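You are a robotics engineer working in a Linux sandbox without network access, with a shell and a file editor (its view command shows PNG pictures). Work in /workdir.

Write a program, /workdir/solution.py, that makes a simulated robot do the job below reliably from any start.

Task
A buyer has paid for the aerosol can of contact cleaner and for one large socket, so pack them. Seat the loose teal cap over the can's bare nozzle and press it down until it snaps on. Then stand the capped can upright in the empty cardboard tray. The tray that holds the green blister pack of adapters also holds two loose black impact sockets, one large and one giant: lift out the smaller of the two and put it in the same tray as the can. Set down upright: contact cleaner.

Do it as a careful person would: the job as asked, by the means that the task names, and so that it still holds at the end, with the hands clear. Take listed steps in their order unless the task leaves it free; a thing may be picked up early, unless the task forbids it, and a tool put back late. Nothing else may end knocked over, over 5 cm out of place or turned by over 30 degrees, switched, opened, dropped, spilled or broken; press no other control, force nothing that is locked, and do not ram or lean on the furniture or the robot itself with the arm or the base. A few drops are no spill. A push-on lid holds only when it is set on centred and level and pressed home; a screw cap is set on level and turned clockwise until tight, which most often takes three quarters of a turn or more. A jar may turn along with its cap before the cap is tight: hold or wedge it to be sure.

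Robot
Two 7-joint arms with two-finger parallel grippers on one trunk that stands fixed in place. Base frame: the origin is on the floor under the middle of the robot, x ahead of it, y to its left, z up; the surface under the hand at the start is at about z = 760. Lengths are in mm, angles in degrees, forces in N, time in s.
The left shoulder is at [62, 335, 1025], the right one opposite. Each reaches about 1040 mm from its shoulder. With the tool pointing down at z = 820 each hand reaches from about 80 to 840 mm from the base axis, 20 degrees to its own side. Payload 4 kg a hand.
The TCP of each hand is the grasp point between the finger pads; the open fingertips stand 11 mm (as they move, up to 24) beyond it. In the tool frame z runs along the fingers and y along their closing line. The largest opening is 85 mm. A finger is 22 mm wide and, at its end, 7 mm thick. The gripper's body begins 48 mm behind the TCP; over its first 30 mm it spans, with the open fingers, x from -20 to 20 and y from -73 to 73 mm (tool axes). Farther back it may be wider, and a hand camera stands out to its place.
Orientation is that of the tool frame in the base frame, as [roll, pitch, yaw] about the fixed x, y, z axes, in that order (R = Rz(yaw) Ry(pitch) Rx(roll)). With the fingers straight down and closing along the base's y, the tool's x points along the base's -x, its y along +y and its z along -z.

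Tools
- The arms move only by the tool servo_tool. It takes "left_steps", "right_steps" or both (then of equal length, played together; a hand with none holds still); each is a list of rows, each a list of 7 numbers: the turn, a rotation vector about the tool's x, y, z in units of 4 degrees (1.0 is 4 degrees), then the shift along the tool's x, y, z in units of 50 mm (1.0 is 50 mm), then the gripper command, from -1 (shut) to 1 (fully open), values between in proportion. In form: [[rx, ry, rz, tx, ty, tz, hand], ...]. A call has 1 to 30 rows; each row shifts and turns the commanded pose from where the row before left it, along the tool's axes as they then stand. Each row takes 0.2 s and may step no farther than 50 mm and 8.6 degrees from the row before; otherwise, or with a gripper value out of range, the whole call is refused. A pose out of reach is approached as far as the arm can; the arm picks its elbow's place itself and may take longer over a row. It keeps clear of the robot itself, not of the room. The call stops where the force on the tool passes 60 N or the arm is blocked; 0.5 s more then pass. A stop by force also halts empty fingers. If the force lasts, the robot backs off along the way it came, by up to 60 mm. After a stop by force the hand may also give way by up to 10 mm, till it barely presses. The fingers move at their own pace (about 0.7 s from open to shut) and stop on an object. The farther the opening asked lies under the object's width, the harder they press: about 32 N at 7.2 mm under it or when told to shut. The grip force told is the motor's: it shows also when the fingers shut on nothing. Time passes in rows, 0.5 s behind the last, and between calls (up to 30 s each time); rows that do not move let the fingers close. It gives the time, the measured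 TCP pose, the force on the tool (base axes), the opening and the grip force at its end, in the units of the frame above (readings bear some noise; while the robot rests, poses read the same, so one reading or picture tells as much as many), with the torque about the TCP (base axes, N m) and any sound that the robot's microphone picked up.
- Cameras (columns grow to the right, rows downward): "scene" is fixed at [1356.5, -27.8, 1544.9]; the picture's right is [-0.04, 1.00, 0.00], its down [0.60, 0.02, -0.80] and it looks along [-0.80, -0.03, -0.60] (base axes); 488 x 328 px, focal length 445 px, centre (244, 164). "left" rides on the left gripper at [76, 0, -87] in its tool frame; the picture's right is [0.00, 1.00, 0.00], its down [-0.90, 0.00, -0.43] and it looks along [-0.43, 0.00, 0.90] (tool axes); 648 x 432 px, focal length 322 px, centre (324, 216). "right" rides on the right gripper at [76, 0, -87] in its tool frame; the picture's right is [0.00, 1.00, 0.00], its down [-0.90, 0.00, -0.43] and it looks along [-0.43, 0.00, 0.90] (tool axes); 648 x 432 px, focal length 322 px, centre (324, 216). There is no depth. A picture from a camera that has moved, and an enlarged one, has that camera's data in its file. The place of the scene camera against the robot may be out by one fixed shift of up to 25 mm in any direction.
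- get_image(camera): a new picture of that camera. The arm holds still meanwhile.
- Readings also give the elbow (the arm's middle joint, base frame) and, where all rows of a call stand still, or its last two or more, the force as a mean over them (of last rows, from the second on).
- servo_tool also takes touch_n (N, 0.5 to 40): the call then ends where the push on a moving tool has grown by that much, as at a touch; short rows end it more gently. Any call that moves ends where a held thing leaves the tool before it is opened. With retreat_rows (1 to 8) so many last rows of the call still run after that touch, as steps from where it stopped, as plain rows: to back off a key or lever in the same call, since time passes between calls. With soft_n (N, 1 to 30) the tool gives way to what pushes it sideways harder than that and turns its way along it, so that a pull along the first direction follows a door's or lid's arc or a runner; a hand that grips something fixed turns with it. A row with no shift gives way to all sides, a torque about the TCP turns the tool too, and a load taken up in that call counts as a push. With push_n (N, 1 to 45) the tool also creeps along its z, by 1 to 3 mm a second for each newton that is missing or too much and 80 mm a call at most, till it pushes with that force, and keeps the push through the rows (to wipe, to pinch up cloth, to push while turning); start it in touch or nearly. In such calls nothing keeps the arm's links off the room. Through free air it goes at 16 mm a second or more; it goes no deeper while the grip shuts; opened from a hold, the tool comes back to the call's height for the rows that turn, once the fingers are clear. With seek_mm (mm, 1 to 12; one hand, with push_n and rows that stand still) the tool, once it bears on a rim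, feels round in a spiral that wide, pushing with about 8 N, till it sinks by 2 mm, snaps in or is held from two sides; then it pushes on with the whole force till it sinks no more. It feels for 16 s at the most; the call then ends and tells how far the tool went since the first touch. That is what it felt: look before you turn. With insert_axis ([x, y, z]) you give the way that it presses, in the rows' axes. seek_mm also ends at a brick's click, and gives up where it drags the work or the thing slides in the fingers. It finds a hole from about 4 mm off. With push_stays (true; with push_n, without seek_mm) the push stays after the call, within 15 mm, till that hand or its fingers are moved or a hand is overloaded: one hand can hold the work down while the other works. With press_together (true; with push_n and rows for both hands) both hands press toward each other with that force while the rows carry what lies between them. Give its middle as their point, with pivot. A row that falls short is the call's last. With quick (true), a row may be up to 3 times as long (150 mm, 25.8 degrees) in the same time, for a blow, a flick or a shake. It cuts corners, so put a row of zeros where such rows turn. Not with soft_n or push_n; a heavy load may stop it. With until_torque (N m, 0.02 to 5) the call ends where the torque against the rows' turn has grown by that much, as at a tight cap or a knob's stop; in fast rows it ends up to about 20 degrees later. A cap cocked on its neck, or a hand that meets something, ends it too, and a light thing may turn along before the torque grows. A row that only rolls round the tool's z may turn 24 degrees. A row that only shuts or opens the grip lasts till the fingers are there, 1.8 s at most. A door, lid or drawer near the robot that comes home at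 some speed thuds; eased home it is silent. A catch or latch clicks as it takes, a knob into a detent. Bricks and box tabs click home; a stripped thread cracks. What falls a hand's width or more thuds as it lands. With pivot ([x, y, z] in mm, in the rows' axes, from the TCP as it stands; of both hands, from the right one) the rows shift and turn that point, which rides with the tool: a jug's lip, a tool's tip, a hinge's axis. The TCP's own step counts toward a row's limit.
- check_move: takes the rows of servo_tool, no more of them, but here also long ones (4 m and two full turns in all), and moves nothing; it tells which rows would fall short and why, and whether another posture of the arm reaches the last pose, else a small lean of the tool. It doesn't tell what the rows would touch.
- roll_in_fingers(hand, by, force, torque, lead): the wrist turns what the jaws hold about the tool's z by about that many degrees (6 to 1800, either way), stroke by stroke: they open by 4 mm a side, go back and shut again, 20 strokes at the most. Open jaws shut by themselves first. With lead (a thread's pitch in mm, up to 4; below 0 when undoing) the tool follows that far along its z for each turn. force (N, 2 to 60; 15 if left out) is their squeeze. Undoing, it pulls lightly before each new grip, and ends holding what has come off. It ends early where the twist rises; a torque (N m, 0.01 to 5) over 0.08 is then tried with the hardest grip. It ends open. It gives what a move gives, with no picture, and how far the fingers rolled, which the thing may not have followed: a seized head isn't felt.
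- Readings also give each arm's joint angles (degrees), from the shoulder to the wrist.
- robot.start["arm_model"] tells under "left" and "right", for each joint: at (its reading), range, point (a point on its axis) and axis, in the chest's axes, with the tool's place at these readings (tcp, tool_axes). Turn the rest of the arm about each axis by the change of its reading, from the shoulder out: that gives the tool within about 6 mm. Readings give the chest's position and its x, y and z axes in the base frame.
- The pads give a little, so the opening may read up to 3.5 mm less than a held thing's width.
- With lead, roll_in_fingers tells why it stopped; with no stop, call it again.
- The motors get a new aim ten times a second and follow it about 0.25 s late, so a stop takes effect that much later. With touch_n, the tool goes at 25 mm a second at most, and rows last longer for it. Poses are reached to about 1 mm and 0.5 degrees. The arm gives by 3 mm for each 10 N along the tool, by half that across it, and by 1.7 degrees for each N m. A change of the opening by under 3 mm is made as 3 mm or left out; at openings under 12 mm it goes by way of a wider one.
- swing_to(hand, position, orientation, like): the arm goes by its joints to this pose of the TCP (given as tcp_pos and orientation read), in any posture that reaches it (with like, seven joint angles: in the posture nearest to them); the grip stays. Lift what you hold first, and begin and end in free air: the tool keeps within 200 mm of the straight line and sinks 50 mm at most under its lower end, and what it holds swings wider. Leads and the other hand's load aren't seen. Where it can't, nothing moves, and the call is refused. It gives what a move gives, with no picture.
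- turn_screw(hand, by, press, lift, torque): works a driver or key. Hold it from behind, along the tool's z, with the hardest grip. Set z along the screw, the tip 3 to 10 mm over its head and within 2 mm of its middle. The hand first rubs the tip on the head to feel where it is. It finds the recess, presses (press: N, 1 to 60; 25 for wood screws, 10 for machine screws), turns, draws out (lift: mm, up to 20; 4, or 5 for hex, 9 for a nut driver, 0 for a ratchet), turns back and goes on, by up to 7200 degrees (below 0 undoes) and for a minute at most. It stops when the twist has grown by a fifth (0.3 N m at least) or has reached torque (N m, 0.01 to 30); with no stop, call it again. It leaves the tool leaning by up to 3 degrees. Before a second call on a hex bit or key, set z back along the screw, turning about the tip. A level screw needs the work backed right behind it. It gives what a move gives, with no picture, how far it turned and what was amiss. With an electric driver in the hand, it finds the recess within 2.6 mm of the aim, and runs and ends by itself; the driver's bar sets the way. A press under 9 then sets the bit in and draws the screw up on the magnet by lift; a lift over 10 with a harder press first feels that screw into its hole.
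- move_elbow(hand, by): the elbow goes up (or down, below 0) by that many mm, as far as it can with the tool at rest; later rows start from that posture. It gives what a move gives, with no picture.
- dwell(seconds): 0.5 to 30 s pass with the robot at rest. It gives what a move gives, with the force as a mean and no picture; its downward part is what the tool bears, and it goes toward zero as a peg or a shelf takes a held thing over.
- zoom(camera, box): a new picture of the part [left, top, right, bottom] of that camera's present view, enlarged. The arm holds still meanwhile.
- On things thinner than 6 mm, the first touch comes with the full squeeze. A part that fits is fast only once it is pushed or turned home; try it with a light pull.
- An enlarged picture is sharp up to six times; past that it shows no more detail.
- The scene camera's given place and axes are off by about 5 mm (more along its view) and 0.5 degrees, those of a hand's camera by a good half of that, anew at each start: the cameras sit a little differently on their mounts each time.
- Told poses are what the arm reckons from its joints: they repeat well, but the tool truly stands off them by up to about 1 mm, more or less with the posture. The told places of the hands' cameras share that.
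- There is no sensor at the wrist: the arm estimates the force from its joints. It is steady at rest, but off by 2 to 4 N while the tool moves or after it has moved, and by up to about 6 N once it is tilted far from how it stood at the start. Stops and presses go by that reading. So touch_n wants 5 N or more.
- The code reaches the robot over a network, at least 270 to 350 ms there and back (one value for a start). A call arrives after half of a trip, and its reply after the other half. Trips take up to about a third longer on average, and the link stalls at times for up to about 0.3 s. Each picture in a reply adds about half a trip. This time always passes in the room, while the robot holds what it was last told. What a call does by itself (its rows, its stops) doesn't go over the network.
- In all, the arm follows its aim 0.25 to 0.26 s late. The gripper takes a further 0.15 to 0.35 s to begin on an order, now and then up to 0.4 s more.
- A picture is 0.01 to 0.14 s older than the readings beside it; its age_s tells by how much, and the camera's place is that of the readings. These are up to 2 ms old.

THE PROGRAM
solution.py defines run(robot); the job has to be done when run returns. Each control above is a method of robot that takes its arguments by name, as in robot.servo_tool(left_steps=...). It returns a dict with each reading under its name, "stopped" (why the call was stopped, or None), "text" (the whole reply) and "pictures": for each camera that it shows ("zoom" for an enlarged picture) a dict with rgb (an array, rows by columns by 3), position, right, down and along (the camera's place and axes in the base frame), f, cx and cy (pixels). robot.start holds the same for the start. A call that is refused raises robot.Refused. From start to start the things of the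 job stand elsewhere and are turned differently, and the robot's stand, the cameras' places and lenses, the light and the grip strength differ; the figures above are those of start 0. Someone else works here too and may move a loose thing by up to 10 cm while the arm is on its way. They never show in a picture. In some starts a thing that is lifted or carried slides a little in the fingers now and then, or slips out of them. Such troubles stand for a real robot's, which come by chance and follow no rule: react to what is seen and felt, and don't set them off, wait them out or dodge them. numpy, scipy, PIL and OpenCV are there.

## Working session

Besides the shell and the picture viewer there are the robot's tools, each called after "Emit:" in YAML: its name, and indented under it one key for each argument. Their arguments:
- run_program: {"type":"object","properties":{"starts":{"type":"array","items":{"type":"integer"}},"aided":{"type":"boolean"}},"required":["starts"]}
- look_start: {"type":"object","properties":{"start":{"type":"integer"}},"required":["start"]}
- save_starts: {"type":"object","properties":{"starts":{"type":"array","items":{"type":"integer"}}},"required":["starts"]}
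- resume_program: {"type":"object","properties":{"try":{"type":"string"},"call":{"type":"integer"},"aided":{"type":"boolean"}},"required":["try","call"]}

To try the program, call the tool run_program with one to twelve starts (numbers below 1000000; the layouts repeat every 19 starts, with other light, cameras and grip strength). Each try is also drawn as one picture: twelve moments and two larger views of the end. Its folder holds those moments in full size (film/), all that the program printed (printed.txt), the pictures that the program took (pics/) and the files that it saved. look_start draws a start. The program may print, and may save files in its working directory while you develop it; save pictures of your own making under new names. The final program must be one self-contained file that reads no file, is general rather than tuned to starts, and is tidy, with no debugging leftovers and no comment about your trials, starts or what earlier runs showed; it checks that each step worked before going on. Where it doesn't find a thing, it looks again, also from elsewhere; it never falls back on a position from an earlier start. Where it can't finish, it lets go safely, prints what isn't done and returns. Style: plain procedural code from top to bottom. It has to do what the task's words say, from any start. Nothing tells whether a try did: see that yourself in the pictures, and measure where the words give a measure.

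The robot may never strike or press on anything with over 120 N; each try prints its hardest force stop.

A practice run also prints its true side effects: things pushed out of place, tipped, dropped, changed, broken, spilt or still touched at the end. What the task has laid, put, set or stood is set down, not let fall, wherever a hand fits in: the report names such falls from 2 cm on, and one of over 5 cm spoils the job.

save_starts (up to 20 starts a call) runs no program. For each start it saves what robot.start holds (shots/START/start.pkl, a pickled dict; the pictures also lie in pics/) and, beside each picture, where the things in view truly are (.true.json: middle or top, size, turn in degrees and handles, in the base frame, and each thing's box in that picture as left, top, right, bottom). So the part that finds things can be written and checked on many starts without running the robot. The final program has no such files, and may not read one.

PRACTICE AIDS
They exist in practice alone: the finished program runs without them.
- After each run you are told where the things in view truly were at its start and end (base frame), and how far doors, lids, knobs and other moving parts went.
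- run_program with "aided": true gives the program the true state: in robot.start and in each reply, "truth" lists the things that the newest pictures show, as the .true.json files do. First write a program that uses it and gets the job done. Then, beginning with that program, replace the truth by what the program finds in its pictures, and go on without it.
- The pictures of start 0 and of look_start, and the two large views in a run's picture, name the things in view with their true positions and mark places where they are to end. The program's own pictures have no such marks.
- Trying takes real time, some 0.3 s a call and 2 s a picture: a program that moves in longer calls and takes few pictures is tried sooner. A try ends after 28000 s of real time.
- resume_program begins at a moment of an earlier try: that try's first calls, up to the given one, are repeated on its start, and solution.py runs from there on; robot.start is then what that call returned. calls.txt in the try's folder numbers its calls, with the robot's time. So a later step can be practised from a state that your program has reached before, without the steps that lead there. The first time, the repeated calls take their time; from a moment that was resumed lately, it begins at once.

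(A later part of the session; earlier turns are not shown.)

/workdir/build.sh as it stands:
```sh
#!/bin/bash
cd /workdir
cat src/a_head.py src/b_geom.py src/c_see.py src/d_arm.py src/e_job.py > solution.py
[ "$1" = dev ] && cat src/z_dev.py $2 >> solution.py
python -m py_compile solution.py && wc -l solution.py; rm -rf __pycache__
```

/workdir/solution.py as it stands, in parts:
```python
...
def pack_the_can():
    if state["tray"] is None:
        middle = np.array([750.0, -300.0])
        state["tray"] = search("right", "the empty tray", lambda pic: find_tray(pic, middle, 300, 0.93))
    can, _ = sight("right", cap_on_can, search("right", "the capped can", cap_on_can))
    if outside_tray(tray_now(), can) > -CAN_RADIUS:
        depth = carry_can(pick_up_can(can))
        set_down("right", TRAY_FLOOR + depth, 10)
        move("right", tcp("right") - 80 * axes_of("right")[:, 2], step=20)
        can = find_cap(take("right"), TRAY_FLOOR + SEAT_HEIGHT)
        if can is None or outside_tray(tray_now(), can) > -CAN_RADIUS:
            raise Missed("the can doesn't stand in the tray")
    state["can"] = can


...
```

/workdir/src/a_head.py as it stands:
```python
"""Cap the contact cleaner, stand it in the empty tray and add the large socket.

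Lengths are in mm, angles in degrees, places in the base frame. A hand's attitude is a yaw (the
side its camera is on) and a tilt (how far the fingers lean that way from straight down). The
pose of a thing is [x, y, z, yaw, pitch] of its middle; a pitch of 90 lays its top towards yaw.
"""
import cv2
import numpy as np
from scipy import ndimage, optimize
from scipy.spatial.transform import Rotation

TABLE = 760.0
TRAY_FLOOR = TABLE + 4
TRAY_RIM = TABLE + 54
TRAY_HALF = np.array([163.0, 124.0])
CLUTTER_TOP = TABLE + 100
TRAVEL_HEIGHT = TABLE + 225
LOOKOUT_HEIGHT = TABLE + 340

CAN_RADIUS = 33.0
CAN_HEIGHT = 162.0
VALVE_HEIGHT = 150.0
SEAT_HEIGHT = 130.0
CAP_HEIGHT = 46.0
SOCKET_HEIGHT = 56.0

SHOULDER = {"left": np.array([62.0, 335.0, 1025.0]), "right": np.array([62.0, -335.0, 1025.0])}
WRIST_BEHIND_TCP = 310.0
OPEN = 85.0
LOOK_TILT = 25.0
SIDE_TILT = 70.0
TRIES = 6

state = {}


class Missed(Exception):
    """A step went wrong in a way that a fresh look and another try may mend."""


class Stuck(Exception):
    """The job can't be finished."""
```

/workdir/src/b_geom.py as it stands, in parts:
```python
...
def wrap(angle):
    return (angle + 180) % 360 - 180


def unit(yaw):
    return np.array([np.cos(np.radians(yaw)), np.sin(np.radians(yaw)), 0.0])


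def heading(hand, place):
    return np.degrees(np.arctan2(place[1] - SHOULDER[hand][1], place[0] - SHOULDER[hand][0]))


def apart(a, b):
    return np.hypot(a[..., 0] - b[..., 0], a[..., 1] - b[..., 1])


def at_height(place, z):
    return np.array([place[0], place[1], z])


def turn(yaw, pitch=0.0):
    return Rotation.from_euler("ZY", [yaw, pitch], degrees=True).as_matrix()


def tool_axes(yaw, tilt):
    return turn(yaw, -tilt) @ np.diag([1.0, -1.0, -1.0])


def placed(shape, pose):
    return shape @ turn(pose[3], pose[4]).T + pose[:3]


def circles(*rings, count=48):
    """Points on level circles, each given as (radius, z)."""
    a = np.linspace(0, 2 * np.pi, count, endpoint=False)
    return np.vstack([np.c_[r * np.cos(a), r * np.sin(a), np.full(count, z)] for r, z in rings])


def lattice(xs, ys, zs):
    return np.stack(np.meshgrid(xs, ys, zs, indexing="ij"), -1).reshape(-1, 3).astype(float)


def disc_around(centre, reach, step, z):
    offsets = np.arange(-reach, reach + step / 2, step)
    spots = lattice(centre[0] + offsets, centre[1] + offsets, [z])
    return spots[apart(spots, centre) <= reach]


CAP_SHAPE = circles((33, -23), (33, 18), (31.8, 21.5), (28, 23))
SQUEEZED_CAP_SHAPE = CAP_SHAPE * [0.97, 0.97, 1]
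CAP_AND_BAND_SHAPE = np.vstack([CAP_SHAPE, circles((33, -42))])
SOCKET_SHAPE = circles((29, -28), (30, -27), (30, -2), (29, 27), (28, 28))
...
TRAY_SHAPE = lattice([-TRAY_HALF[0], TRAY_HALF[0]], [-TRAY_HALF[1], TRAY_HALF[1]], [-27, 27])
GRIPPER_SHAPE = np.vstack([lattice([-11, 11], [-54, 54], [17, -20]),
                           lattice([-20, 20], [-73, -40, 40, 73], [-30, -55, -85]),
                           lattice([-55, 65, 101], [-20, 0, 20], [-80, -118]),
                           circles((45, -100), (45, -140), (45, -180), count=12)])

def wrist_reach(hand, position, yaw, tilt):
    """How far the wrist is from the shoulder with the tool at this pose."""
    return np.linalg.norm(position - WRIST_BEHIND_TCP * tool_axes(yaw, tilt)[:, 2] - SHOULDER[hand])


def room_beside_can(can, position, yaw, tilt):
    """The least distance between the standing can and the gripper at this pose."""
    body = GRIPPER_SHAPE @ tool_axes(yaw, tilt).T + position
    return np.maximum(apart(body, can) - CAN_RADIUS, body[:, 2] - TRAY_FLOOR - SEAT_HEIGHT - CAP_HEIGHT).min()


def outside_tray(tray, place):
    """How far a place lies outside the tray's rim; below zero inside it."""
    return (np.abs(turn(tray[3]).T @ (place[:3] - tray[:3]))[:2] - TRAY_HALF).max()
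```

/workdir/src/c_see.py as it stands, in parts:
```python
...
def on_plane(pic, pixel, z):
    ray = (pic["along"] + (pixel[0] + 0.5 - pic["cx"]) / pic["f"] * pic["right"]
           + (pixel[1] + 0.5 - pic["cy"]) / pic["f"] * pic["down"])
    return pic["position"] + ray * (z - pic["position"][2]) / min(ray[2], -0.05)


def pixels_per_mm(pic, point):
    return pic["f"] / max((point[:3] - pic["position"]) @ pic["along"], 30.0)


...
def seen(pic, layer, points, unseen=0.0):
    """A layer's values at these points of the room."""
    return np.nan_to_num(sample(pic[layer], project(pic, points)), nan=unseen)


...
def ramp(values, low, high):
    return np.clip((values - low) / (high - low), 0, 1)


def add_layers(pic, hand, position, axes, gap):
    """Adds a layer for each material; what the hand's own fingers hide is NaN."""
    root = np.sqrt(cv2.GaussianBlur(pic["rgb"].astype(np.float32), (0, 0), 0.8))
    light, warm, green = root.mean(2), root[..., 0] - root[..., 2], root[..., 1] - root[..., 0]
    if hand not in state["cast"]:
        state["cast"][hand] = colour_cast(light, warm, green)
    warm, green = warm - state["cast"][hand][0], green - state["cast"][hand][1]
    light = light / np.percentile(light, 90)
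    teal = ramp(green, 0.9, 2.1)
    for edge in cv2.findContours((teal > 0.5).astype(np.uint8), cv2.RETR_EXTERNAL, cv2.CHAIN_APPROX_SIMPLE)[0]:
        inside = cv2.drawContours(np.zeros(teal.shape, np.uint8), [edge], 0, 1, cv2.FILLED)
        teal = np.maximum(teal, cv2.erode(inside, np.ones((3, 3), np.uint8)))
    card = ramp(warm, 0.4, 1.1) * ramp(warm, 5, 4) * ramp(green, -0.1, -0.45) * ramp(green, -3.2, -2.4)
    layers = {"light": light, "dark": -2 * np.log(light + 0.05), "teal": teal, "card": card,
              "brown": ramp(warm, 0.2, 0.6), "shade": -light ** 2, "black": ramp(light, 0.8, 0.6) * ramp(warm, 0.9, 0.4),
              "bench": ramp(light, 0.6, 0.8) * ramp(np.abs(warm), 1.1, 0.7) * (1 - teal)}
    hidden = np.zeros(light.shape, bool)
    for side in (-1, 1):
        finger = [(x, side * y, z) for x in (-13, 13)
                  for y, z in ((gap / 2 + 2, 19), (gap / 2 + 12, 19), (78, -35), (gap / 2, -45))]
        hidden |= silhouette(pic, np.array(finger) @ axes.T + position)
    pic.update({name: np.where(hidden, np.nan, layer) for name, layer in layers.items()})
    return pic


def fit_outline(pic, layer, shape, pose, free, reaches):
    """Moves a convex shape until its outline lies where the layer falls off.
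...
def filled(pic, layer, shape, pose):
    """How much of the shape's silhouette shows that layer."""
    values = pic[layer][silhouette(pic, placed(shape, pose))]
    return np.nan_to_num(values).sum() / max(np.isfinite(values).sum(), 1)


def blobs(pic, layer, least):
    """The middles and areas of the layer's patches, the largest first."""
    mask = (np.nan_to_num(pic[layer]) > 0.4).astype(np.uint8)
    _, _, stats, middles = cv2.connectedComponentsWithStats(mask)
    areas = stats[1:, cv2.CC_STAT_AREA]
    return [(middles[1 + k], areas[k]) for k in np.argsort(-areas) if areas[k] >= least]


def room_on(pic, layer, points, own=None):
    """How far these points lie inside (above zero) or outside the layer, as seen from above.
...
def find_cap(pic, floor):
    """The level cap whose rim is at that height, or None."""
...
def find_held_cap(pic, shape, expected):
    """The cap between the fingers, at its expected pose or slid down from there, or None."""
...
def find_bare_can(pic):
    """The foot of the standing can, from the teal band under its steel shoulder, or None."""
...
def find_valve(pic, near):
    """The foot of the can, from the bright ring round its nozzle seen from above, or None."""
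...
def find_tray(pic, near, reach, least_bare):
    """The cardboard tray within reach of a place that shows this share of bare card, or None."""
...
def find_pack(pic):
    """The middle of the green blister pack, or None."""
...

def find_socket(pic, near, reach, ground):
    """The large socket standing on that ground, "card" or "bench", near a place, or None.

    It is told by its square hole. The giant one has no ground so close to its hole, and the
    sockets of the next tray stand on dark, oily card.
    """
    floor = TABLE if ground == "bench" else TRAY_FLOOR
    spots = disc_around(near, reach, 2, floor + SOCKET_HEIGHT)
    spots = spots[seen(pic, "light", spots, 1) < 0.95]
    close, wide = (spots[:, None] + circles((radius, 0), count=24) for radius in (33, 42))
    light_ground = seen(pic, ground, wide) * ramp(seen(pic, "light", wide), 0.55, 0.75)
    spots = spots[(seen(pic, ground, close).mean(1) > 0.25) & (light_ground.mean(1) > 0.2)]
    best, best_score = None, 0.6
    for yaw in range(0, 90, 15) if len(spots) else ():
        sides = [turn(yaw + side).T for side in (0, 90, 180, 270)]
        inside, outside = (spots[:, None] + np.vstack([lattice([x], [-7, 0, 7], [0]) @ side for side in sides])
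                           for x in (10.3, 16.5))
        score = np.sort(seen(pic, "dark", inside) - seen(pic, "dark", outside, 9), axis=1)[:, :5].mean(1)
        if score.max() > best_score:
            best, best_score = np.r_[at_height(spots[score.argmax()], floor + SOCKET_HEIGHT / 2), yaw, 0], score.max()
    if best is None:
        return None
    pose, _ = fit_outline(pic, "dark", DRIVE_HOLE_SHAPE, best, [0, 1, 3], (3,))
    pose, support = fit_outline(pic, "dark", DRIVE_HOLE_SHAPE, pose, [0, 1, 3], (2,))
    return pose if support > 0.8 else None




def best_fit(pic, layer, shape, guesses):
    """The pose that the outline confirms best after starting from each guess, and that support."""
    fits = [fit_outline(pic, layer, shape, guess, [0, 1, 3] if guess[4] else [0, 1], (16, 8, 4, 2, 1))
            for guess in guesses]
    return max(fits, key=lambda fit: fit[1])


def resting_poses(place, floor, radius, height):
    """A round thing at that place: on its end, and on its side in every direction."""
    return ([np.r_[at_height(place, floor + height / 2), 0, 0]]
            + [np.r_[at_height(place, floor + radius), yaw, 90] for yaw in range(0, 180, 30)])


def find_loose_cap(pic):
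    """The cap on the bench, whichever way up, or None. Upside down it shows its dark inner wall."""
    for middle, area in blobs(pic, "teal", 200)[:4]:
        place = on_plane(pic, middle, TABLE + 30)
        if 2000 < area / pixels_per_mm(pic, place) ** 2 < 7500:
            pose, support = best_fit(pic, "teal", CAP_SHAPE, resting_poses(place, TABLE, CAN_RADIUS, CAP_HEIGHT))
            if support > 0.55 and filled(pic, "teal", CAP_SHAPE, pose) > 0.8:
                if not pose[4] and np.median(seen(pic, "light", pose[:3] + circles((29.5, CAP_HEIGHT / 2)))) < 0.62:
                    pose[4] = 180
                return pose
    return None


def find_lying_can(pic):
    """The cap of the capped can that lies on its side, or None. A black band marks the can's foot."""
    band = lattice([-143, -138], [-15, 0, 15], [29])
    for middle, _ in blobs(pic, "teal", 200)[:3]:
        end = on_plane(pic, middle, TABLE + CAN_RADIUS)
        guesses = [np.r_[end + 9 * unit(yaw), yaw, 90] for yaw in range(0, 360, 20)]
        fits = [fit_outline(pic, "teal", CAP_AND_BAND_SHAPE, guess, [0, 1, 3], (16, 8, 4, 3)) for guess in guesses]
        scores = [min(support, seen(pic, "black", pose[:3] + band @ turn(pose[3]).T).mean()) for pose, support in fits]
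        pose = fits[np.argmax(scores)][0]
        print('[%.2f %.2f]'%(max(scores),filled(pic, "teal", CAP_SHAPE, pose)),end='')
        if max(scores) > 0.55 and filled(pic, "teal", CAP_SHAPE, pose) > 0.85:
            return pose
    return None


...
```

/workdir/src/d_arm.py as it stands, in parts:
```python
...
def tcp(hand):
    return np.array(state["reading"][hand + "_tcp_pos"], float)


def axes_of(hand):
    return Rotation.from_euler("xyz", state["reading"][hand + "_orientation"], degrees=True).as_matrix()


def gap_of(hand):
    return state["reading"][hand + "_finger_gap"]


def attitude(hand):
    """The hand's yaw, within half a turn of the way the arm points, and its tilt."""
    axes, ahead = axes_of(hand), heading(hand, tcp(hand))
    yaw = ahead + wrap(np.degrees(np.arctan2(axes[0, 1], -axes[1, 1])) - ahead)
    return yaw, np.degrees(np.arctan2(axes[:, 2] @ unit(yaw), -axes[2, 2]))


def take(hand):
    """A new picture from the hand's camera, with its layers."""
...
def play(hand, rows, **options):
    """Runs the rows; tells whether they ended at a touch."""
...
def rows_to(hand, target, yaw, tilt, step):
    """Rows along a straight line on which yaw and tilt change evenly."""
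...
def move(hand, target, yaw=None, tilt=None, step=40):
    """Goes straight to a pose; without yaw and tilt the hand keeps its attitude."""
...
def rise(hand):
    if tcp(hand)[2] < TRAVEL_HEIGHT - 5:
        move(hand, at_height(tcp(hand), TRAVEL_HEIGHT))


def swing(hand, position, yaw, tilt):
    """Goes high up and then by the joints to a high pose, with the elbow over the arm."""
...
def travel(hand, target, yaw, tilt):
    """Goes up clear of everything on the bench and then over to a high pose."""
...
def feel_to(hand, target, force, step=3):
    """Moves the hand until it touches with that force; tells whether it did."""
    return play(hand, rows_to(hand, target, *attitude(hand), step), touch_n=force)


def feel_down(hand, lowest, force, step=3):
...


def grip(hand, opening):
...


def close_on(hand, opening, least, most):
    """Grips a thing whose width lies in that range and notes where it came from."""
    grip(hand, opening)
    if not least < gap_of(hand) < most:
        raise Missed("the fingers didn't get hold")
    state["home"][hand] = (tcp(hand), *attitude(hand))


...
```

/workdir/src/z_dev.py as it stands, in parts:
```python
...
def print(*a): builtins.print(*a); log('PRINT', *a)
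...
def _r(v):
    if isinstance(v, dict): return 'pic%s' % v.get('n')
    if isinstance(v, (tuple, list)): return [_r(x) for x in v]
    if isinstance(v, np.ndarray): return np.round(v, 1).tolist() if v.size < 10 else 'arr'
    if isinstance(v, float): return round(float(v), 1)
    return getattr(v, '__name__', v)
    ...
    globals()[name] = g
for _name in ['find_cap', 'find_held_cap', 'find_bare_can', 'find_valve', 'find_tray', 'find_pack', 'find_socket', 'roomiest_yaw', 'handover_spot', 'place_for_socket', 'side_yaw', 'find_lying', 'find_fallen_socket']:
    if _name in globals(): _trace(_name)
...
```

View /tmp/a.png

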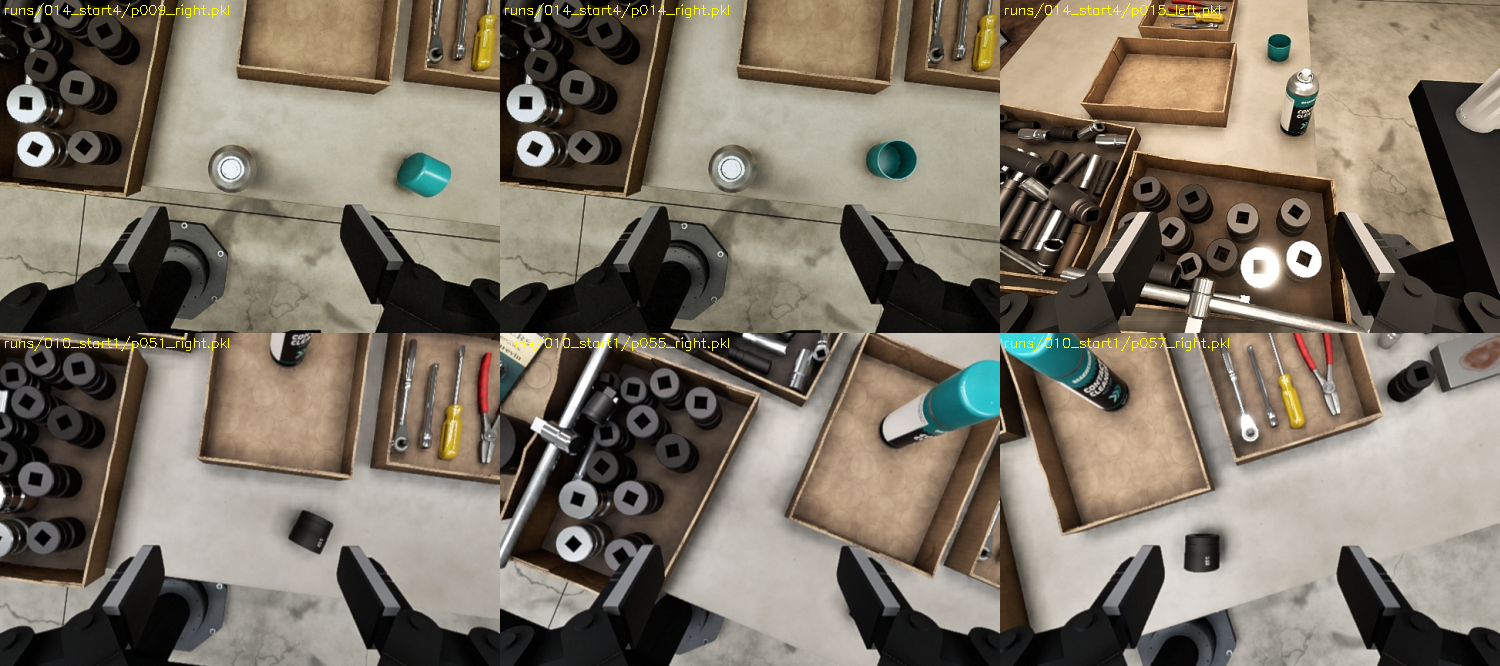

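```bash
cd /workdir && cp -r src src_v1 && python - <<'EOF'
import re
def sub(path, old, new):
    s=open(path).read(); assert s.count(old)==1,(path,old,s.count(old)); open(path,'w').write(s.replace(old,new))
sub('src/a_head.py','''SIDE_TILT = 70.0
TRIES = 6
''','''SIDE_TILT = 70.0
TIP_TILT = 55.0
TRIES = 16
''')
sub('src/a_head.py','''WRIST_BEHIND_TCP = 310.0
''','''WRIST_BEHIND_TCP = 310.0
WRIST_REACH = 728.0
''')
sub('src/a_head.py','''side its camera is on) and a tilt (how far the fingers lean that way from straight down). The
pose of a thing is [x, y, z, yaw, pitch] of its middle; a pitch of 90 lays its top towards yaw.
''','''side its camera is on) and a tilt (how far the fingers lean that way from straight down). The
pose of a thing is [x, y, z, yaw, pitch] of its middle; a pitch of 90 lays its top towards yaw,
one of 180 is upside down. The capped can goes by the pose of its cap.
''')
sub('src/b_geom.py','''

def wrist_reach(hand, position, yaw, tilt):
    """How far the wrist is from the shoulder with the tool at this pose."""
    return np.linalg.norm(position - WRIST_BEHIND_TCP * tool_axes(yaw, tilt)[:, 2] - SHOULDER[hand])
''','''
# For each thing: the layer and shape that show it, the opening that grips it, how far its middle and its
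# foot lie under its pose, and the turn after which the fingers can grip it again when it lies on its side.
CAP = {"name": "cap", "layer": "teal", "shape": CAP_SHAPE, "outline": CAP_SHAPE,
       "width": 66, "grip": 58, "middle": 0, "foot": CAP_HEIGHT / 2, "period": 180}
CAN = {"name": "can", "layer": "teal", "shape": CAP_SHAPE, "outline": circles((33, -153), (33, 23)),
       "width": 66, "grip": 52, "middle": 70, "foot": SEAT_HEIGHT + CAP_HEIGHT / 2, "period": 180}
SOCKET = {"name": "socket", "layer": "black", "shape": SOCKET_SHAPE, "outline": SOCKET_SHAPE,
          "width": 60, "grip": 48, "middle": 0, "foot": SOCKET_HEIGHT / 2, "period": 90}


def wrist_reach(hand, position, yaw, tilt):
    """How far the wrist is from the shoulder with the tool at this pose."""
    return np.linalg.norm(position - WRIST_BEHIND_TCP * tool_axes(yaw, tilt)[:, 2] - SHOULDER[hand], axis=-1)


def least_tilt(hand, place, aside=0.0):
    """The least tilt at which the hand, turned that far aside, reaches down to a place from above."""
    yaw = heading(hand, place) + aside
    for tilt in range(0, 45, 5):
        if wrist_reach(hand, at_height(place, TRAVEL_HEIGHT), yaw, tilt) < WRIST_REACH:
            break
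    return tilt
''')
s=open('src/c_see.py').read()
s=s[:s.index('\n\n\n\n\ndef best_fit')]+'''


def best_fit(pic, layer, shape, guesses):
    """The pose that the outline confirms best after starting from each guess, and that support."""
    fits = [fit_outline(pic, layer, shape, guess, [0, 1, 3] if guess[4] else [0, 1], (16, 8, 4, 2, 1))
            for guess in guesses]
    return max(fits, key=lambda fit: fit[1])


def resting_poses(place, floor, kind):
    """A round thing at that place: on its end, and on its side in every direction."""
    return ([np.r_[at_height(place, floor + kind["foot"]), 0, 0]]
            + [np.r_[at_height(place, floor + kind["width"] / 2), yaw, 90] for yaw in range(0, 180, 30)])


def find_fallen_cap(pic):
    """The cap on the bench, whichever way up, or None. Upside down it shows its dark inner wall."""
    for middle, area in blobs(pic, "teal", 200)[:4]:
        place = on_plane(pic, middle, TABLE + 30)
        if 2000 < area / pixels_per_mm(pic, place) ** 2 < 7500:
            pose, support = best_fit(pic, "teal", CAP_SHAPE, resting_poses(place, TABLE, CAP))
            if support > 0.55 and filled(pic, "teal", CAP_SHAPE, pose) > 0.8:
                wall, inner = (np.median(seen(pic, "light", pose[:3] + circles((r, CAP["foot"])))) for r in (27.5, 15))
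                return np.r_[pose[:4], 180] if wall < 0.8 * inner and not pose[4] else pose
    return None


def find_fallen_can(pic):
    """The capped can on its side, or None. A black band marks its foot."""
    band = lattice([-143, -138], [-15, 0, 15], [29])
    for middle, _ in blobs(pic, "teal", 200)[:3]:
        end = on_plane(pic, middle, TABLE + CAN_RADIUS)
        guesses = [np.r_[end + 9 * unit(yaw), yaw, 90] for yaw in range(0, 360, 20)]
        fits = [fit_outline(pic, "teal", CAP_AND_BAND_SHAPE, guess, [0, 1, 3], (16, 8, 4, 3)) for guess in guesses]
        scores = [min(support, seen(pic, "black", pose[:3] + band @ turn(pose[3]).T).mean()) for pose, support in fits]
        pose = fits[np.argmax(scores)][0]
        if max(scores) > 0.45 and filled(pic, "teal", CAP_SHAPE, pose) > 0.85:
            return pose
    return None


def find_fallen_socket(pic, near, reach, ground):
    """A lone black thing of the large socket's size on that ground, lying or upside down, or None."""
    floor = TABLE if ground == "bench" else TRAY_FLOOR
    spots = disc_around(near, reach, 6, floor + 30)
    body, around = spots[:, None] + circles((8, 0), (22, 0), count=8), spots[:, None] + circles((52, 0), count=16)
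    score = seen(pic, "black", body).mean(1) - seen(pic, "black", around, 0.5).mean(1)
    score[light_ground(pic, ground, around) < 0.3] = 0
    for _ in range(3):
        place = spots[score.argmax()]
        if score.max() < 0.45:
            break
        pose, support = best_fit(pic, "shade", SOCKET_SHAPE, resting_poses(place, floor, SOCKET))
        if support > 0.55 and filled(pic, "black", SOCKET_SHAPE, pose) > 0.7:
            return pose if pose[4] else np.r_[pose[:4], 180]
        score[apart(spots, place) < 45] = 0
    return None


'''
open('src/c_see.py','w').write(s)
sub('src/c_see.py','''    light_ground = seen(pic, ground, wide) * ramp(seen(pic, "light", wide), 0.55, 0.75)
    spots = spots[(seen(pic, ground, close).mean(1) > 0.25) & (light_ground.mean(1) > 0.2)]
''','''    spots = spots[(seen(pic, ground, close).mean(1) > 0.25) & (light_ground(pic, ground, wide) > 0.2)]
''')
sub('src/c_see.py','''def find_socket(pic, near, reach, ground):''','''def light_ground(pic, ground, rings):
    """For each ring of points, the share that shows this ground, clean and light."""
    return (seen(pic, ground, rings) * ramp(seen(pic, "light", rings), 0.55, 0.75)).mean(1)


def find_socket(pic, near, reach, ground):''')
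sub('src/c_see.py','''              "brown": ramp(warm, 0.2, 0.6), "shade": -light ** 2, "black": ramp(light, 0.8, 0.6) * ramp(warm, 0.9, 0.4),
''','''              "brown": ramp(warm, 0.2, 0.6), "shade": -light ** 2,
              "black": ramp(light, 0.8, 0.6) * ramp(warm, 0.9, 0.4),
''')

s=open('src/d_arm.py').read()
s=s[:s.index('def close_on(')]+'''def close_on(hand, kind):
    """Grips a thing, checks its width and notes where it came from."""
    grip(hand, kind["grip"])
    state["handled"].add(kind["name"])
    if not max(kind["grip"] + 1, kind["width"] - 8) < gap_of(hand) < kind["width"] + 4:
        raise Missed("the fingers didn't get hold of the " + kind["name"])
    state["home"][hand] = (tcp(hand), *attitude(hand))


def check_held(hand):
    if gap_of(hand) < state["grip"][hand] + 1:
        state["home"][hand] = None
        raise Missed("the held thing slipped out")


def set_down(hand, z, slack):
    """Lowers a held thing until it stands, with the TCP at z or up to slack higher, and lets go."""
    move(hand, at_height(tcp(hand), min(tcp(hand)[2], z + slack + 6)), step=20)
    for _ in range(4):
        before = tcp(hand)[2]
        if not feel_down(hand, z - 14, 6):
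            raise Missed("nothing bears the held thing there")
        if tcp(hand)[2] < z + 4 or before - tcp(hand)[2] < 3:
            break
    check_held(hand)
    grip(hand, OPEN)
    state["home"][hand] = None


def carry(hand, aim, yaw, lift, can=None):
    """Lifts a held thing, high over the can if that is in the way, and sets it down with the TCP at aim."""
    start, (yaw0, tilt) = tcp(hand), attitude(hand)
    height = aim[2] + lift
    for share in np.linspace(0.2, 0.9, 8) if can is not None else ():
        place = at_height(start + share * (aim - start), aim[2] + lift)
        if min(room_beside_can(can, place, yaw0 + share * (yaw - yaw0), tilt), apart(place, can) - 66) < 5:
            height = aim[2] + 200
    move(hand, at_height(start, height), step=25)
    check_held(hand)
    move(hand, at_height(aim, height), yaw, tilt)
    check_held(hand)
    set_down(hand, aim[2], min(lift, 25))


def withdraw(hand):
    """Takes the open hand away along its fingers and then up."""
    if tcp(hand)[2] < TRAVEL_HEIGHT - 5:
        move(hand, tcp(hand) - 70 * axes_of(hand)[:, 2], step=25)
        rise(hand)


def let_go(hand):
    """Puts back whatever the hand still holds and takes the hand clear."""
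    if state["home"][hand] is not None:
        place, yaw, tilt = state["home"][hand]
        try:
            if apart(tcp(hand), place) > 10:
                rise(hand)
                move(hand, at_height(place, TRAVEL_HEIGHT), yaw, tilt)
            set_down(hand, place[2], 70)
        except Missed:
            if state["home"][hand] is not None:
                state["home"][hand] = None
                feel_down(hand, place[2] - 14, 6)
    grip(hand, OPEN if gap_of(hand) < 70 else state["grip"][hand])
    withdraw(hand)


# ---------------------------------------------------------------- looking and picking

WATCH_POSE = (np.array([600.0, 110.0, 1120.0]), -85.0, 55.0)
PARK_POSE = (np.array([450.0, -500.0, 1050.0]), -20.0, 10.0)
LOOKOUTS = {"right": [(500, -280), (700, -300), (560, -130), (520, -480)],
            "left": [(560, 300), (680, 300), (500, 450), (560, 150)]}


def look_from(hand, lookout):
    place = at_height(lookout, LOOKOUT_HEIGHT)
    travel(hand, place, heading(hand, place), LOOK_TILT)
    return take(hand)


def search(hand, name, find):
    """Looks for a thing from one lookout after another; for the right hand the left one helps."""
    for lookout in np.roll(LOOKOUTS[hand], -state["false sightings"].count(hand), axis=0):
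        found = find(look_from(hand, lookout))
        if found is None and hand == "right":
            found = find(take("left"))
        if found is not None:
            return found
    state["vain searches"] += 1
    raise (Missed if state["vain searches"] < 5 else Stuck)("%s isn't to be seen" % name)


def overhead(hand, find, place, aside=0.0):
    """The thing's pose and picture from straight above it, with the hand turned that far aside."""
    for _ in range(4):
        yaw = heading(hand, place) + aside
        travel(hand, at_height(place, max(TRAVEL_HEIGHT, place[2] + 130)) - 32 * unit(yaw), yaw, LOOK_TILT)
        pic = take(hand)
        found = find(pic, place)
        if found is None:
            break
        if apart(found, place) < 20:
            return found, pic
        place = found
    state["false sightings"].append(hand)
    raise Missed("the thing isn't where it was seen")


def sight(hand, find, place):
    """Like overhead; the first time, two turned looks also tell how the camera sits on its mount."""
    if hand in state["mount known"]:
        return overhead(hand, find, place)
    state["mount"][hand] = np.zeros(2)
    first, one = overhead(hand, find, place, 50)
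    second, other = overhead(hand, find, first, -50)
    lever = np.c_[one["right"] - other["right"], one["down"] - other["down"]]
    shift = np.linalg.solve(lever[:2], (second - first)[:2])
    if np.linalg.norm(shift) < 15:
        place = first[:3] + shift @ [one["right"], one["down"]]
        state["mount"][hand] = shift
        found, pic = overhead(hand, find, at_height(place, first[2]))
        if apart(found, place) < 2.5:
            state["mount known"].add(hand)
            return found, pic
    raise Missed("the thing moved while it was being measured")


def roomiest_yaw(hand, kind, pic, thing, position, tilt, opening, can):
    """The yaw at which the open fingers find the most room beside a thing."""
    fingers = lattice([-11, 11], np.array([-1, 1]) * (opening / 2 + 11), [0])
    knuckles = lattice([-14, 14], np.array([-1, 1]) * (opening / 2 + 34), [-40])
    body = np.vstack([fingers, fingers - [0, 0, 30], knuckles, knuckles * [1, 0.8, 1]])
    ahead = heading(hand, position)
    aside = wrap(thing[3] - ahead + np.arange(0, 360, kind["period"] if thing[4] == 90 else 5))
    yaws = ahead + aside[np.abs(aside) <= 115]
    bodies = np.array([body @ tool_axes(yaw, tilt).T + position for yaw in yaws])
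    own = placed(kind["outline"] * [1.25, 1.25, 1.1], thing)
    room = np.maximum(*(room_on(pic, ground, bodies, own).min(1) for ground in ("bench", "brown")))
    score = np.minimum(room, 15) - 0.02 * np.abs(yaws - ahead)
    for k, yaw in enumerate(yaws):
        if can is not None:
            score[k] = min(score[k], room_beside_can(can, position, yaw, tilt) - 10)
        if state["tray"] is not None and outside_tray(state["tray"], position) < 0:
            score[k] = min(score[k], -max(outside_tray(state["tray"], point) for point in bodies[k, :8]))
        if wrist_reach(hand, at_height(position, TRAVEL_HEIGHT), yaw, tilt) > WRIST_REACH:
            score[k] -= 200
        score[k] -= sum(30 for place, tried in state["blocked"]
                        if apart(place, position) < 20 and abs(wrap(2 * (yaw - tried))) < 50)
    return yaws[score.argmax()]


def still_there(pic, kind, find, thing):
    if thing[4]:
        return filled(pic, kind["layer"], kind["shape"], thing) > 0.7
    found = find(pic, thing)
    return found is not None and apart(found, thing) < 6


def pick_from_above(hand, kind, find, thing, pic, tilt, opening=OPEN, can=None):
    """Lowers the fingers round a thing, after a last look that it is still there, and grips it."""
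    position = thing[:3] - kind["middle"] * unit(thing[3]) + [0, 0, 15 if kind is SOCKET and not thing[4] else 7]
    yaw = roomiest_yaw(hand, kind, pic, thing, position, tilt, opening, can)
    grip(hand, opening)
    travel(hand, at_height(position, TRAVEL_HEIGHT), yaw, tilt)
    move(hand, position + [0, 0, 70])
    if not still_there(take(hand), kind, find, thing):
        raise Missed("the %s isn't where it was seen" % kind["name"])
    if feel_down(hand, position[2], 9, step=5) and tcp(hand)[2] > position[2] + 6:
        state["blocked"].append((position, yaw))
        raise Missed("the fingers came down on something")
    close_on(hand, kind)


# ---------------------------------------------------------------- righting what has fallen over

def room_to_tip(pic, spots, yaw, edge, own, can):
    """The right hand's room for tipping a thing at each spot towards yaw, over an edge that far ahead."""
    room = np.full(len(spots), np.inf)
    for offset, tilt in (([0, 0, 30], TIP_TILT), ((edge + 30) * unit(yaw) + [0, 0, edge], TIP_TILT - 90)):
        footprint = at_height(offset, 0) + circles((35, 0), count=8)
        body = np.vstack([GRIPPER_SHAPE @ tool_axes(yaw, tilt).T + offset, footprint])
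        low = body[body[:, 2] < 70] * [1, 1, 0]
        room = np.minimum(room, room_on(pic, "bench", spots[:, None] + low, own).min(1))
        if can is not None:
            room = np.minimum(room, apart(spots[:, None] + body, can).min(1) - CAN_RADIUS - 10)
        high = spots + at_height(offset - 70 * tool_axes(yaw, tilt)[:, 2], TRAVEL_HEIGHT - TABLE)
        aside = np.abs(wrap(yaw - heading("right", spots.T)))
        room[(wrist_reach("right", high, yaw, tilt) > WRIST_REACH) | (np.abs(aside - 85) > 32)] = -np.inf
    return room


def tip_over(kind, thing, yaw, edge):
    """Grips a thing and rolls it a quarter turn towards yaw, over an edge that far ahead."""
    yaw = heading("right", thing) + wrap(yaw - heading("right", thing))
    ready = thing[:3] - 70 * tool_axes(yaw, TIP_TILT)[:, 2]
    travel("right", at_height(ready, TRAVEL_HEIGHT), yaw, TIP_TILT)
    move("right", ready)
    if feel_to("right", thing[:3], 9, step=5) and np.linalg.norm(tcp("right") - thing[:3]) > 8:
        raise Missed("the fingers came down on something")
    close_on("right", kind)
    state["home"]["right"] = None
    pivot = axes_of("right").T @ (at_height(thing[:3] + edge * unit(yaw), TABLE) - tcp("right"))
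    play("right", [[0, -7.5 / 4, 0, 0, 0, 0]] * 12, pivot=[float(v) for v in pivot])
    set_down("right", TABLE + edge, 0)


def right_up(kind, find, thing, can=None):
    """One step towards standing a fallen thing up: a quarter turn, or a move to where there is room for it."""
    bench = look_from("right", (450, np.clip(thing[1], -480, -330)))
    thing, pic = overhead("right", find, thing)
    if not thing[4]:
        return
    edge = kind["foot"] if thing[4] == 90 else kind["width"] / 2
    own = placed(kind["outline"] * [1.4, 1.4, 1.1], thing)
    yaws = thing[3] + 180 + np.arange(0, 360, 360 if kind is CAN else 180 if thing[4] == 90 else 10)
    rooms = [room_to_tip(bench, at_height(thing, TABLE)[None], yaw, edge, own, can)[0] for yaw in yaws]
    if max(rooms) > 8:
        tip_over(kind, thing, yaws[np.argmax(rooms)], edge)
        return
    spots = lattice(state["nearest x"] + np.arange(-10, 160, 10), np.arange(-660, -100, 10), [TABLE])
    yaws = [-105, -90, -75, 60, 75, 90]
    rooms = np.array([room_to_tip(bench, spots, yaw, edge, own, can) for yaw in yaws])
    way, place = np.unravel_index(np.argmax(np.minimum(rooms, 45) - 0.02 * apart(spots, thing)), rooms.shape)
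    if rooms[way, place] < 10:
        raise Stuck("there is no room to stand the %s up" % kind["name"])
    pick_from_above("right", kind, find, thing, pic, least_tilt("right", thing, 45), can=can)
    aim = at_height(spots[place] + kind["middle"] * unit(yaws[way]), tcp("right")[2])
    aside = wrap(attitude("right")[0] + yaws[way] + 180 - thing[3] - heading("right", aim))
    free = room_on(bench, "bench", np.linspace(at_height(tcp("right"), TABLE), at_height(aim, TABLE), 12), own)
    carry("right", aim, heading("right", aim) + (aside if kind is CAN else wrap(2 * aside) / 2),
          20 if free.min() > 40 + kind["middle"] else 72, can)


'''
open('src/d_arm.py','w').write(s)
EOF
cat > src/e_job.py <<'EOF'
# ---------------------------------------------------------------- capping the can

def cap_on_bench(pic, near=None):
    return find_cap(pic, TABLE)


def cap_on_can(pic, near=None):
    cap = find_cap(pic, TABLE + SEAT_HEIGHT)
    in_tray = cap is not None and state["tray"] is not None and outside_tray(state["tray"], cap) < 0
    return find_cap(pic, TRAY_FLOOR + SEAT_HEIGHT) if in_tray else cap


def cap_anywhere(pic, near=None):
    cap = cap_on_can(pic)
    if cap is None:
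        cap = find_fallen_cap(pic) if "cap" in state["handled"] else cap_on_bench(pic)
    return cap


def cap_in_hand(pic, shape, offset):
    """The cap's pose in the right hand, given its offset from the TCP when it was gripped."""
    yaw = attitude("right")[0]
    pose = find_held_cap(pic, shape, np.r_[tcp("right") + turn(yaw) @ offset, yaw, 0])
    if pose is None:
        check_held("right")
        raise Missed("the held thing isn't seen in the fingers")
    return pose


def line_up_cap(offset, can):
    """Brings the held cap level over the nozzle; returns how far its middle is above the TCP."""
    for _ in range(6):
        yaw = heading("right", can)
        rise("right")
        move("right", at_height(can, TRAVEL_HEIGHT + 10) - 62 * unit(yaw), yaw, 0)
        pic = take("right")
        cap = cap_in_hand(pic, SQUEEZED_CAP_SHAPE, offset)
        valve = find_valve(pic, can)
        if valve is None or apart(valve, can) > 20:
            can = find_bare_can(take("left")) if valve is None else valve
            if can is None:
                break
            continue
        pitch = cap[4] if abs(cap[4]) > 7 else 0.0
        lever = turn(yaw, -pitch) @ turn(yaw).T @ (cap[:3] - tcp("right"))
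        move("right", at_height(valve, TABLE + CAN_HEIGHT + 12 + CAP_HEIGHT / 2) - lever, yaw, pitch, step=20)
        can = find_bare_can(take("left"))
        if can is None or apart(can, valve) < 20:
            return lever[2]
    raise Missed("the can isn't where it was seen")


def press_cap_home(above_tcp):
    """Seats the held cap with a light touch, then grips harder and presses."""
    seated = TABLE + SEAT_HEIGHT + CAP_HEIGHT / 2 - above_tcp
    if not feel_down("right", seated - 16, 7) or tcp("right")[2] > seated + 12:
        raise Missed("the cap doesn't sit down on the can")
    state["home"]["right"] = None
    grip("right", 55)
    feel_down("right", tcp("right")[2] - 25, 26, step=2)
    grip("right", OPEN)


def press_with_fingertips(cap):
    """Presses on the middle of a cap that sits loose on the can."""
    top = cap[2] + CAP_HEIGHT / 2
    grip("right", 14)
    move("right", at_height(cap, top + 45), heading("right", cap), 0)
    feel_down("right", top + 5, 30, step=2)
    move("right", at_height(cap, top + 60))


def cap_the_can():
    """Tells whether the cap has snapped on."""
    cap, pic = sight("right", cap_anywhere, search("right", "the cap", cap_anywhere))
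    if "cap" not in state["handled"]:
        state["nearest x"] = cap[0]
    if cap[2] > TABLE + SEAT_HEIGHT:
        press_with_fingertips(cap)
        return state["snapped"]
    can = find_bare_can(take("left"))
    if can is None:
        can = search("right", "the can", find_bare_can)
    if cap[4]:
        right_up(CAP, cap_anywhere, cap, can)
        return False
    pick_from_above("right", CAP, cap_on_bench, cap, pic, 0, can=can)
    press_cap_home(line_up_cap(np.array([0, 0, cap[2] - tcp("right")[2]]), can))
    return state["snapped"]


# ---------------------------------------------------------------- standing the can in the tray

def capped_can(pic, near=None):
    can = cap_on_can(pic)
    return find_fallen_can(pic) if can is None else can


def tray_now():
    """The tray as the watching left hand sees it, or as last seen while the right arm hides it."""
    pic = take("left")
    tray, support = fit_outline(pic, "card", TRAY_SHAPE, state["tray"], [0, 1, 3], (8, 6))
    if support < 0.55:
        tray = find_tray(pic, state["tray"], 132, 0.55)
    if tray is not None:
        state["tray"] = tray
    return state["tray"]


def place_for_can(tray):
    """The middle of the tray's half that lies away from the right shoulder."""
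    along = unit(tray[3])
    return tray[:3] + 55 * np.sign(along @ (tray[:3] - SHOULDER["right"])) * along


def side_yaw(place):
    """A yaw for holding the can from the side that leaves the wrist room to draw back."""
    ahead = heading("right", place)
    for yaw in ahead + np.arange(0, 95, 5):
        drawn_back = at_height(place, TABLE + 90) - 80 * tool_axes(yaw, SIDE_TILT)[:, 2]
        if wrist_reach("right", drawn_back, yaw, SIDE_TILT) > 310:
            break
    return yaw


def pick_up_can(can):
    """Grips the capped can round its body; returns the cap's offset from the TCP."""
    yaw = side_yaw(can)
    position = at_height(can, can[2] - 63) - 3 * unit(yaw)
    ready = position - 80 * tool_axes(yaw, SIDE_TILT)[:, 2]
    swing("right", at_height(ready, TABLE + 300), yaw, SIDE_TILT)
    move("right", ready)
    found = cap_on_can(take("right"))
    if found is None or apart(found, can) > 8:
        raise Missed("the can isn't where it was seen")
    move("right", position, step=20)
    close_on("right", CAN)
    return turn(yaw).T @ (can[:3] - tcp("right"))


def carry_can(offset):
    """Takes the can just over the rim to its place, watching how it hangs, and sets it down.

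    A can that slides in the fingers is set down early, so that it can be gripped afresh.
    """
    cap = cap_in_hand(take("right"), CAP_AND_BAND_SHAPE, offset)
    bias = cap[:3] - tcp("right") - turn(attitude("right")[0]) @ offset
    tray = tray_now()
    for stage in range(40):
        hand, (yaw, tilt) = tcp("right"), attitude("right")
        lever = cap[:3] - bias - hand
        depth, slide = CAN["foot"] - lever[2], offset[2] - lever[2]
        aim = place_for_can(tray) - lever
        way, outside = apart(aim, hand), outside_tray(tray, hand)
        within = outside < -CAN_RADIUS - 15
        if slide > 25 and outside > CAN_RADIUS + 10:
            set_down("right", TABLE + depth, 8)
            raise Missed("the can slid in the fingers")
        if (stage > 0 and way < 12) or (slide > 25 and within):
            set_down("right", TRAY_FLOOR + depth, 10)
            return
        height = (TRAY_FLOOR + 25 if within else TRAY_RIM + 15) + depth
        if hand[2] < height - 6:
            move("right", at_height(hand, height), step=20)
        else:
            share = 1 if within else min(1, max(45, outside - CAN_RADIUS - 15) / way)
            upright = SIDE_TILT if abs(cap[4]) < 7 and abs(tilt - SIDE_TILT) < 3 else tilt + cap[4]
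            move("right", at_height(hand + share * (aim - hand), height),
                 yaw + share * (side_yaw(aim) - yaw), np.clip(upright, 40, 85), step=30)
            tray = tray_now()
        cap = cap_in_hand(take("right"), CAP_AND_BAND_SHAPE, offset)
    raise Missed("the can doesn't get to the tray")


def pack_the_can():
    """Tells whether the can has been set down upright at its place in the tray."""
    if state["tray"] is None:
        state["tray"] = search("right", "the empty tray", lambda pic: find_tray(pic, pic["position"], 480, 0.93))
    can, _ = sight("right", capped_can, search("right", "the capped can", capped_can))
    if can[4]:
        right_up(CAN, capped_can, can)
        return False
    carry_can(pick_up_can(can))
    move("right", tcp("right") - 80 * axes_of("right")[:, 2], step=20)
    state["can"] = find_cap(take("right"), TRAY_FLOOR + SEAT_HEIGHT)
    return state["can"] is not None and apart(state["can"], place_for_can(tray_now())) < 40


# ---------------------------------------------------------------- fetching the socket

def any_socket(pic, near, reach, ground):
    socket = find_socket(pic, near, reach, ground)
    if socket is None and "socket" in state["handled"]:
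        socket = find_fallen_socket(pic, near, reach, ground)
    return socket


def socket_by_pack(pic, near=None):
    if near is not None:
        return any_socket(pic, near, 110, "card")
    pack = find_pack(pic)
    return None if pack is None else any_socket(pic, pack, 240, "card")


def socket_passed_over(pic, near=None):
    """The socket on the bench on the right hand's side, or in the can's tray."""
    socket = any_socket(pic, *((state["spot"], 420) if near is None else (near, 110)), "bench")
    if socket is None:
        socket = any_socket(pic, state["tray"], 190, "card")
        if socket is not None and (outside_tray(state["tray"], socket) > 0 or apart(socket, state["can"]) < 50):
            return None
    return socket


def handover_spot():
    """Bare bench that both hands reach, no nearer its edge than the cap stood."""
    pic = look_from("right", LOOKOUTS["right"][0])
    spots = lattice(state["nearest x"] + np.arange(-15, 400, 5), np.arange(-400, 100, 5), [TABLE])
    stretch = apart(spots, SHOULDER["left"])
    spots, stretch = spots[stretch < 720], stretch[stretch < 720]
    room = room_on(pic, "bench", spots)
    best = np.argmax(np.minimum(room, 90) - 0.03 * stretch)
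    if room[best] < 45:
        raise Stuck("there is no bare bench to pass the socket over")
    return spots[best]


def socket_to_bench():
    """The left hand lifts the socket out and sets it down where the right one can take it."""
    if state["spot"] is None:
        state["spot"] = handover_spot()
    travel("right", *PARK_POSE)
    if "socket" in state["handled"]:
        state["socket's hand"] = "right"
    socket = search("left", "the large socket", socket_by_pack)
    state["socket's hand"] = "left"
    socket, pic = sight("left", socket_by_pack, socket)
    pick_from_above("left", SOCKET, socket_by_pack, socket, pic, 10, 74)
    aim = at_height(state["spot"], tcp("left")[2] - TRAY_FLOOR + TABLE)
    try:
        carry("left", aim, heading("left", aim), CLUTTER_TOP + 22 - TABLE)
    finally:
        if apart(tcp("left"), socket) > 60:
            state["socket's hand"] = "right"


def place_for_socket(tray, can, hold, tilt):
    """The TCP's place in the tray, near the robot, that keeps the gripper well clear of the can."""
    spots = placed(lattice(np.arange(-80, 81, 20), np.arange(-40, 41, 20), [0]), tray)
    spots[:, 2] = TRAY_FLOOR + hold

    def merit(spot):
        room = room_beside_can(can, spot, heading("right", spot), tilt)
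        return min(room, apart(spot, can) - 63, 35) - 0.05 * apart(spot, SHOULDER["right"]) - 0.02 * apart(spot, tray)

    return max(spots, key=merit)


def socket_to_tray():
    """Tells whether the right hand has set the socket down in the tray."""
    travel("left", *WATCH_POSE)
    state["socket's hand"] = "left"
    socket = search("right", "the socket", socket_passed_over)
    state["socket's hand"] = "right"
    socket, pic = sight("right", socket_passed_over, socket)
    if socket[4]:
        right_up(SOCKET, socket_passed_over, socket, state["can"])
        return False
    aim = place_for_socket(tray_now(), state["can"], 43, 15)
    tilt = max(least_tilt("right", aim), least_tilt("right", socket, 30))
    pick_from_above("right", SOCKET, socket_passed_over, socket, pic, tilt, can=state["can"])
    within = outside_tray(tray_now(), socket) < 0
    aim = place_for_socket(state["tray"], state["can"], tcp("right")[2] - socket[2] + SOCKET["foot"], tilt)
    carry("right", aim, heading("right", aim), 20 if within else TRAY_RIM + 18 - TRAY_FLOOR, state["can"])
    withdraw("right")
    socket, _ = overhead("right", socket_passed_over, at_height(aim, TRAY_FLOOR + SOCKET["foot"]))
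    return not socket[4] and outside_tray(state["tray"], socket) < -25


def pack_the_socket():
    if state["socket's hand"] == "left":
        socket_to_bench()
        withdraw("left")
    return socket_to_tray()


def check_the_tray():
    """A last look from above that the capped can still stands in the tray."""
    can, _ = sight("right", cap_on_can, state["can"])
    return outside_tray(tray_now(), can) < -25


# ---------------------------------------------------------------- the job

def persist(step):
    """Runs a step until it has worked, each time from a fresh look."""
    for _ in range(TRIES):
        worked = False
        try:
            worked = step()
        except Missed as miss:
            print("Trying again:", miss)
        for hand in SHOULDER:
            let_go(hand)
        if worked:
            return
    raise Stuck("it didn't work in %d tries" % TRIES)


def begin(robot):
    state.update({"robot": robot, "reading": robot.start, "cast": {}, "mount known": set(),
                  "mount": {"left": np.zeros(2), "right": np.zeros(2)}, "grip": {"left": OPEN, "right": OPEN},
                  "home": {"left": None, "right": None}, "handled": set(), "blocked": [], "false sightings": [],
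                  "vain searches": 0, "snapped": False, "nearest x": None, "tray": None, "can": None,
                  "spot": None, "socket's hand": "left"})


def run(robot):
    begin(robot)
    steps = [("snap the cap on", cap_the_can), ("stand the can in the tray", pack_the_can),
             ("put the socket in the tray", pack_the_socket), ("check the tray", check_the_tray)]
    try:
        swing("right", at_height(LOOKOUTS["right"][0], LOOKOUT_HEIGHT), 0, LOOK_TILT)
        swing("left", *WATCH_POSE)
        take("left")
        while steps:
            persist(steps[0][1])
            steps.pop(0)
        print("Done: the capped can and the large socket stand in the tray.")
    except (Stuck, Missed, robot.Refused) as trouble:
        for hand in SHOULDER:
            try:
                let_go(hand)
            except (Missed, robot.Refused):
                print("The %s hand couldn't be cleared." % hand)
        print("Stopped: %s. Not done: %s." % (trouble, "; ".join(name for name, _ in steps)))
EOF
sed -i "s/'find_lying', 'find_fallen_socket'/'find_fallen_cap', 'find_fallen_can', 'find_fallen_socket', 'tip_over', 'carry', 'least_tilt'/; s/if isinstance(v, dict): return 'pic%s' % v.get('n')/if isinstance(v, dict): return v.get('name') or 'pic%s' % v.get('n')/" src/z_dev.py
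python - <<'EOF'
s=open('/workdir/src/e_job.py').read()
s=s.replace('''        state["tray"] = search("right", "the empty tray", lambda pic: find_tray(pic, pic["position"], 480, 0.93))''','''        middle = np.array([750.0, -300.0])
        state["tray"] = search("right", "the empty tray", lambda pic: find_tray(pic, middle, 300, 0.93))''')
open('/workdir/src/e_job.py','w').write(s)
EOF
./build.sh dev; awk 'length>120{print FILENAME": "FNR}' src/[a-e]*.py; python -m pyflakes solution.py 2>&1 | head
```

```text
1204 solution.py
python3.13: No module named pyflakes
```

```bash
cd /workdir && python - <<'EOF'
def sub(path, old, new):
    s=open(path).read(); assert s.count(old)==1,(path,old,s.count(old)); open(path,'w').write(s.replace(old,new))
sub('src/d_arm.py','''        move(hand, tcp(hand) - 70 * axes_of(hand)[:, 2], step=25)
''','''        play(hand, rows_to(hand, tcp(hand) - 70 * axes_of(hand)[:, 2], *attitude(hand), 25))
''')
EOF
./build.sh dev
```

```text
1204 solution.py
```

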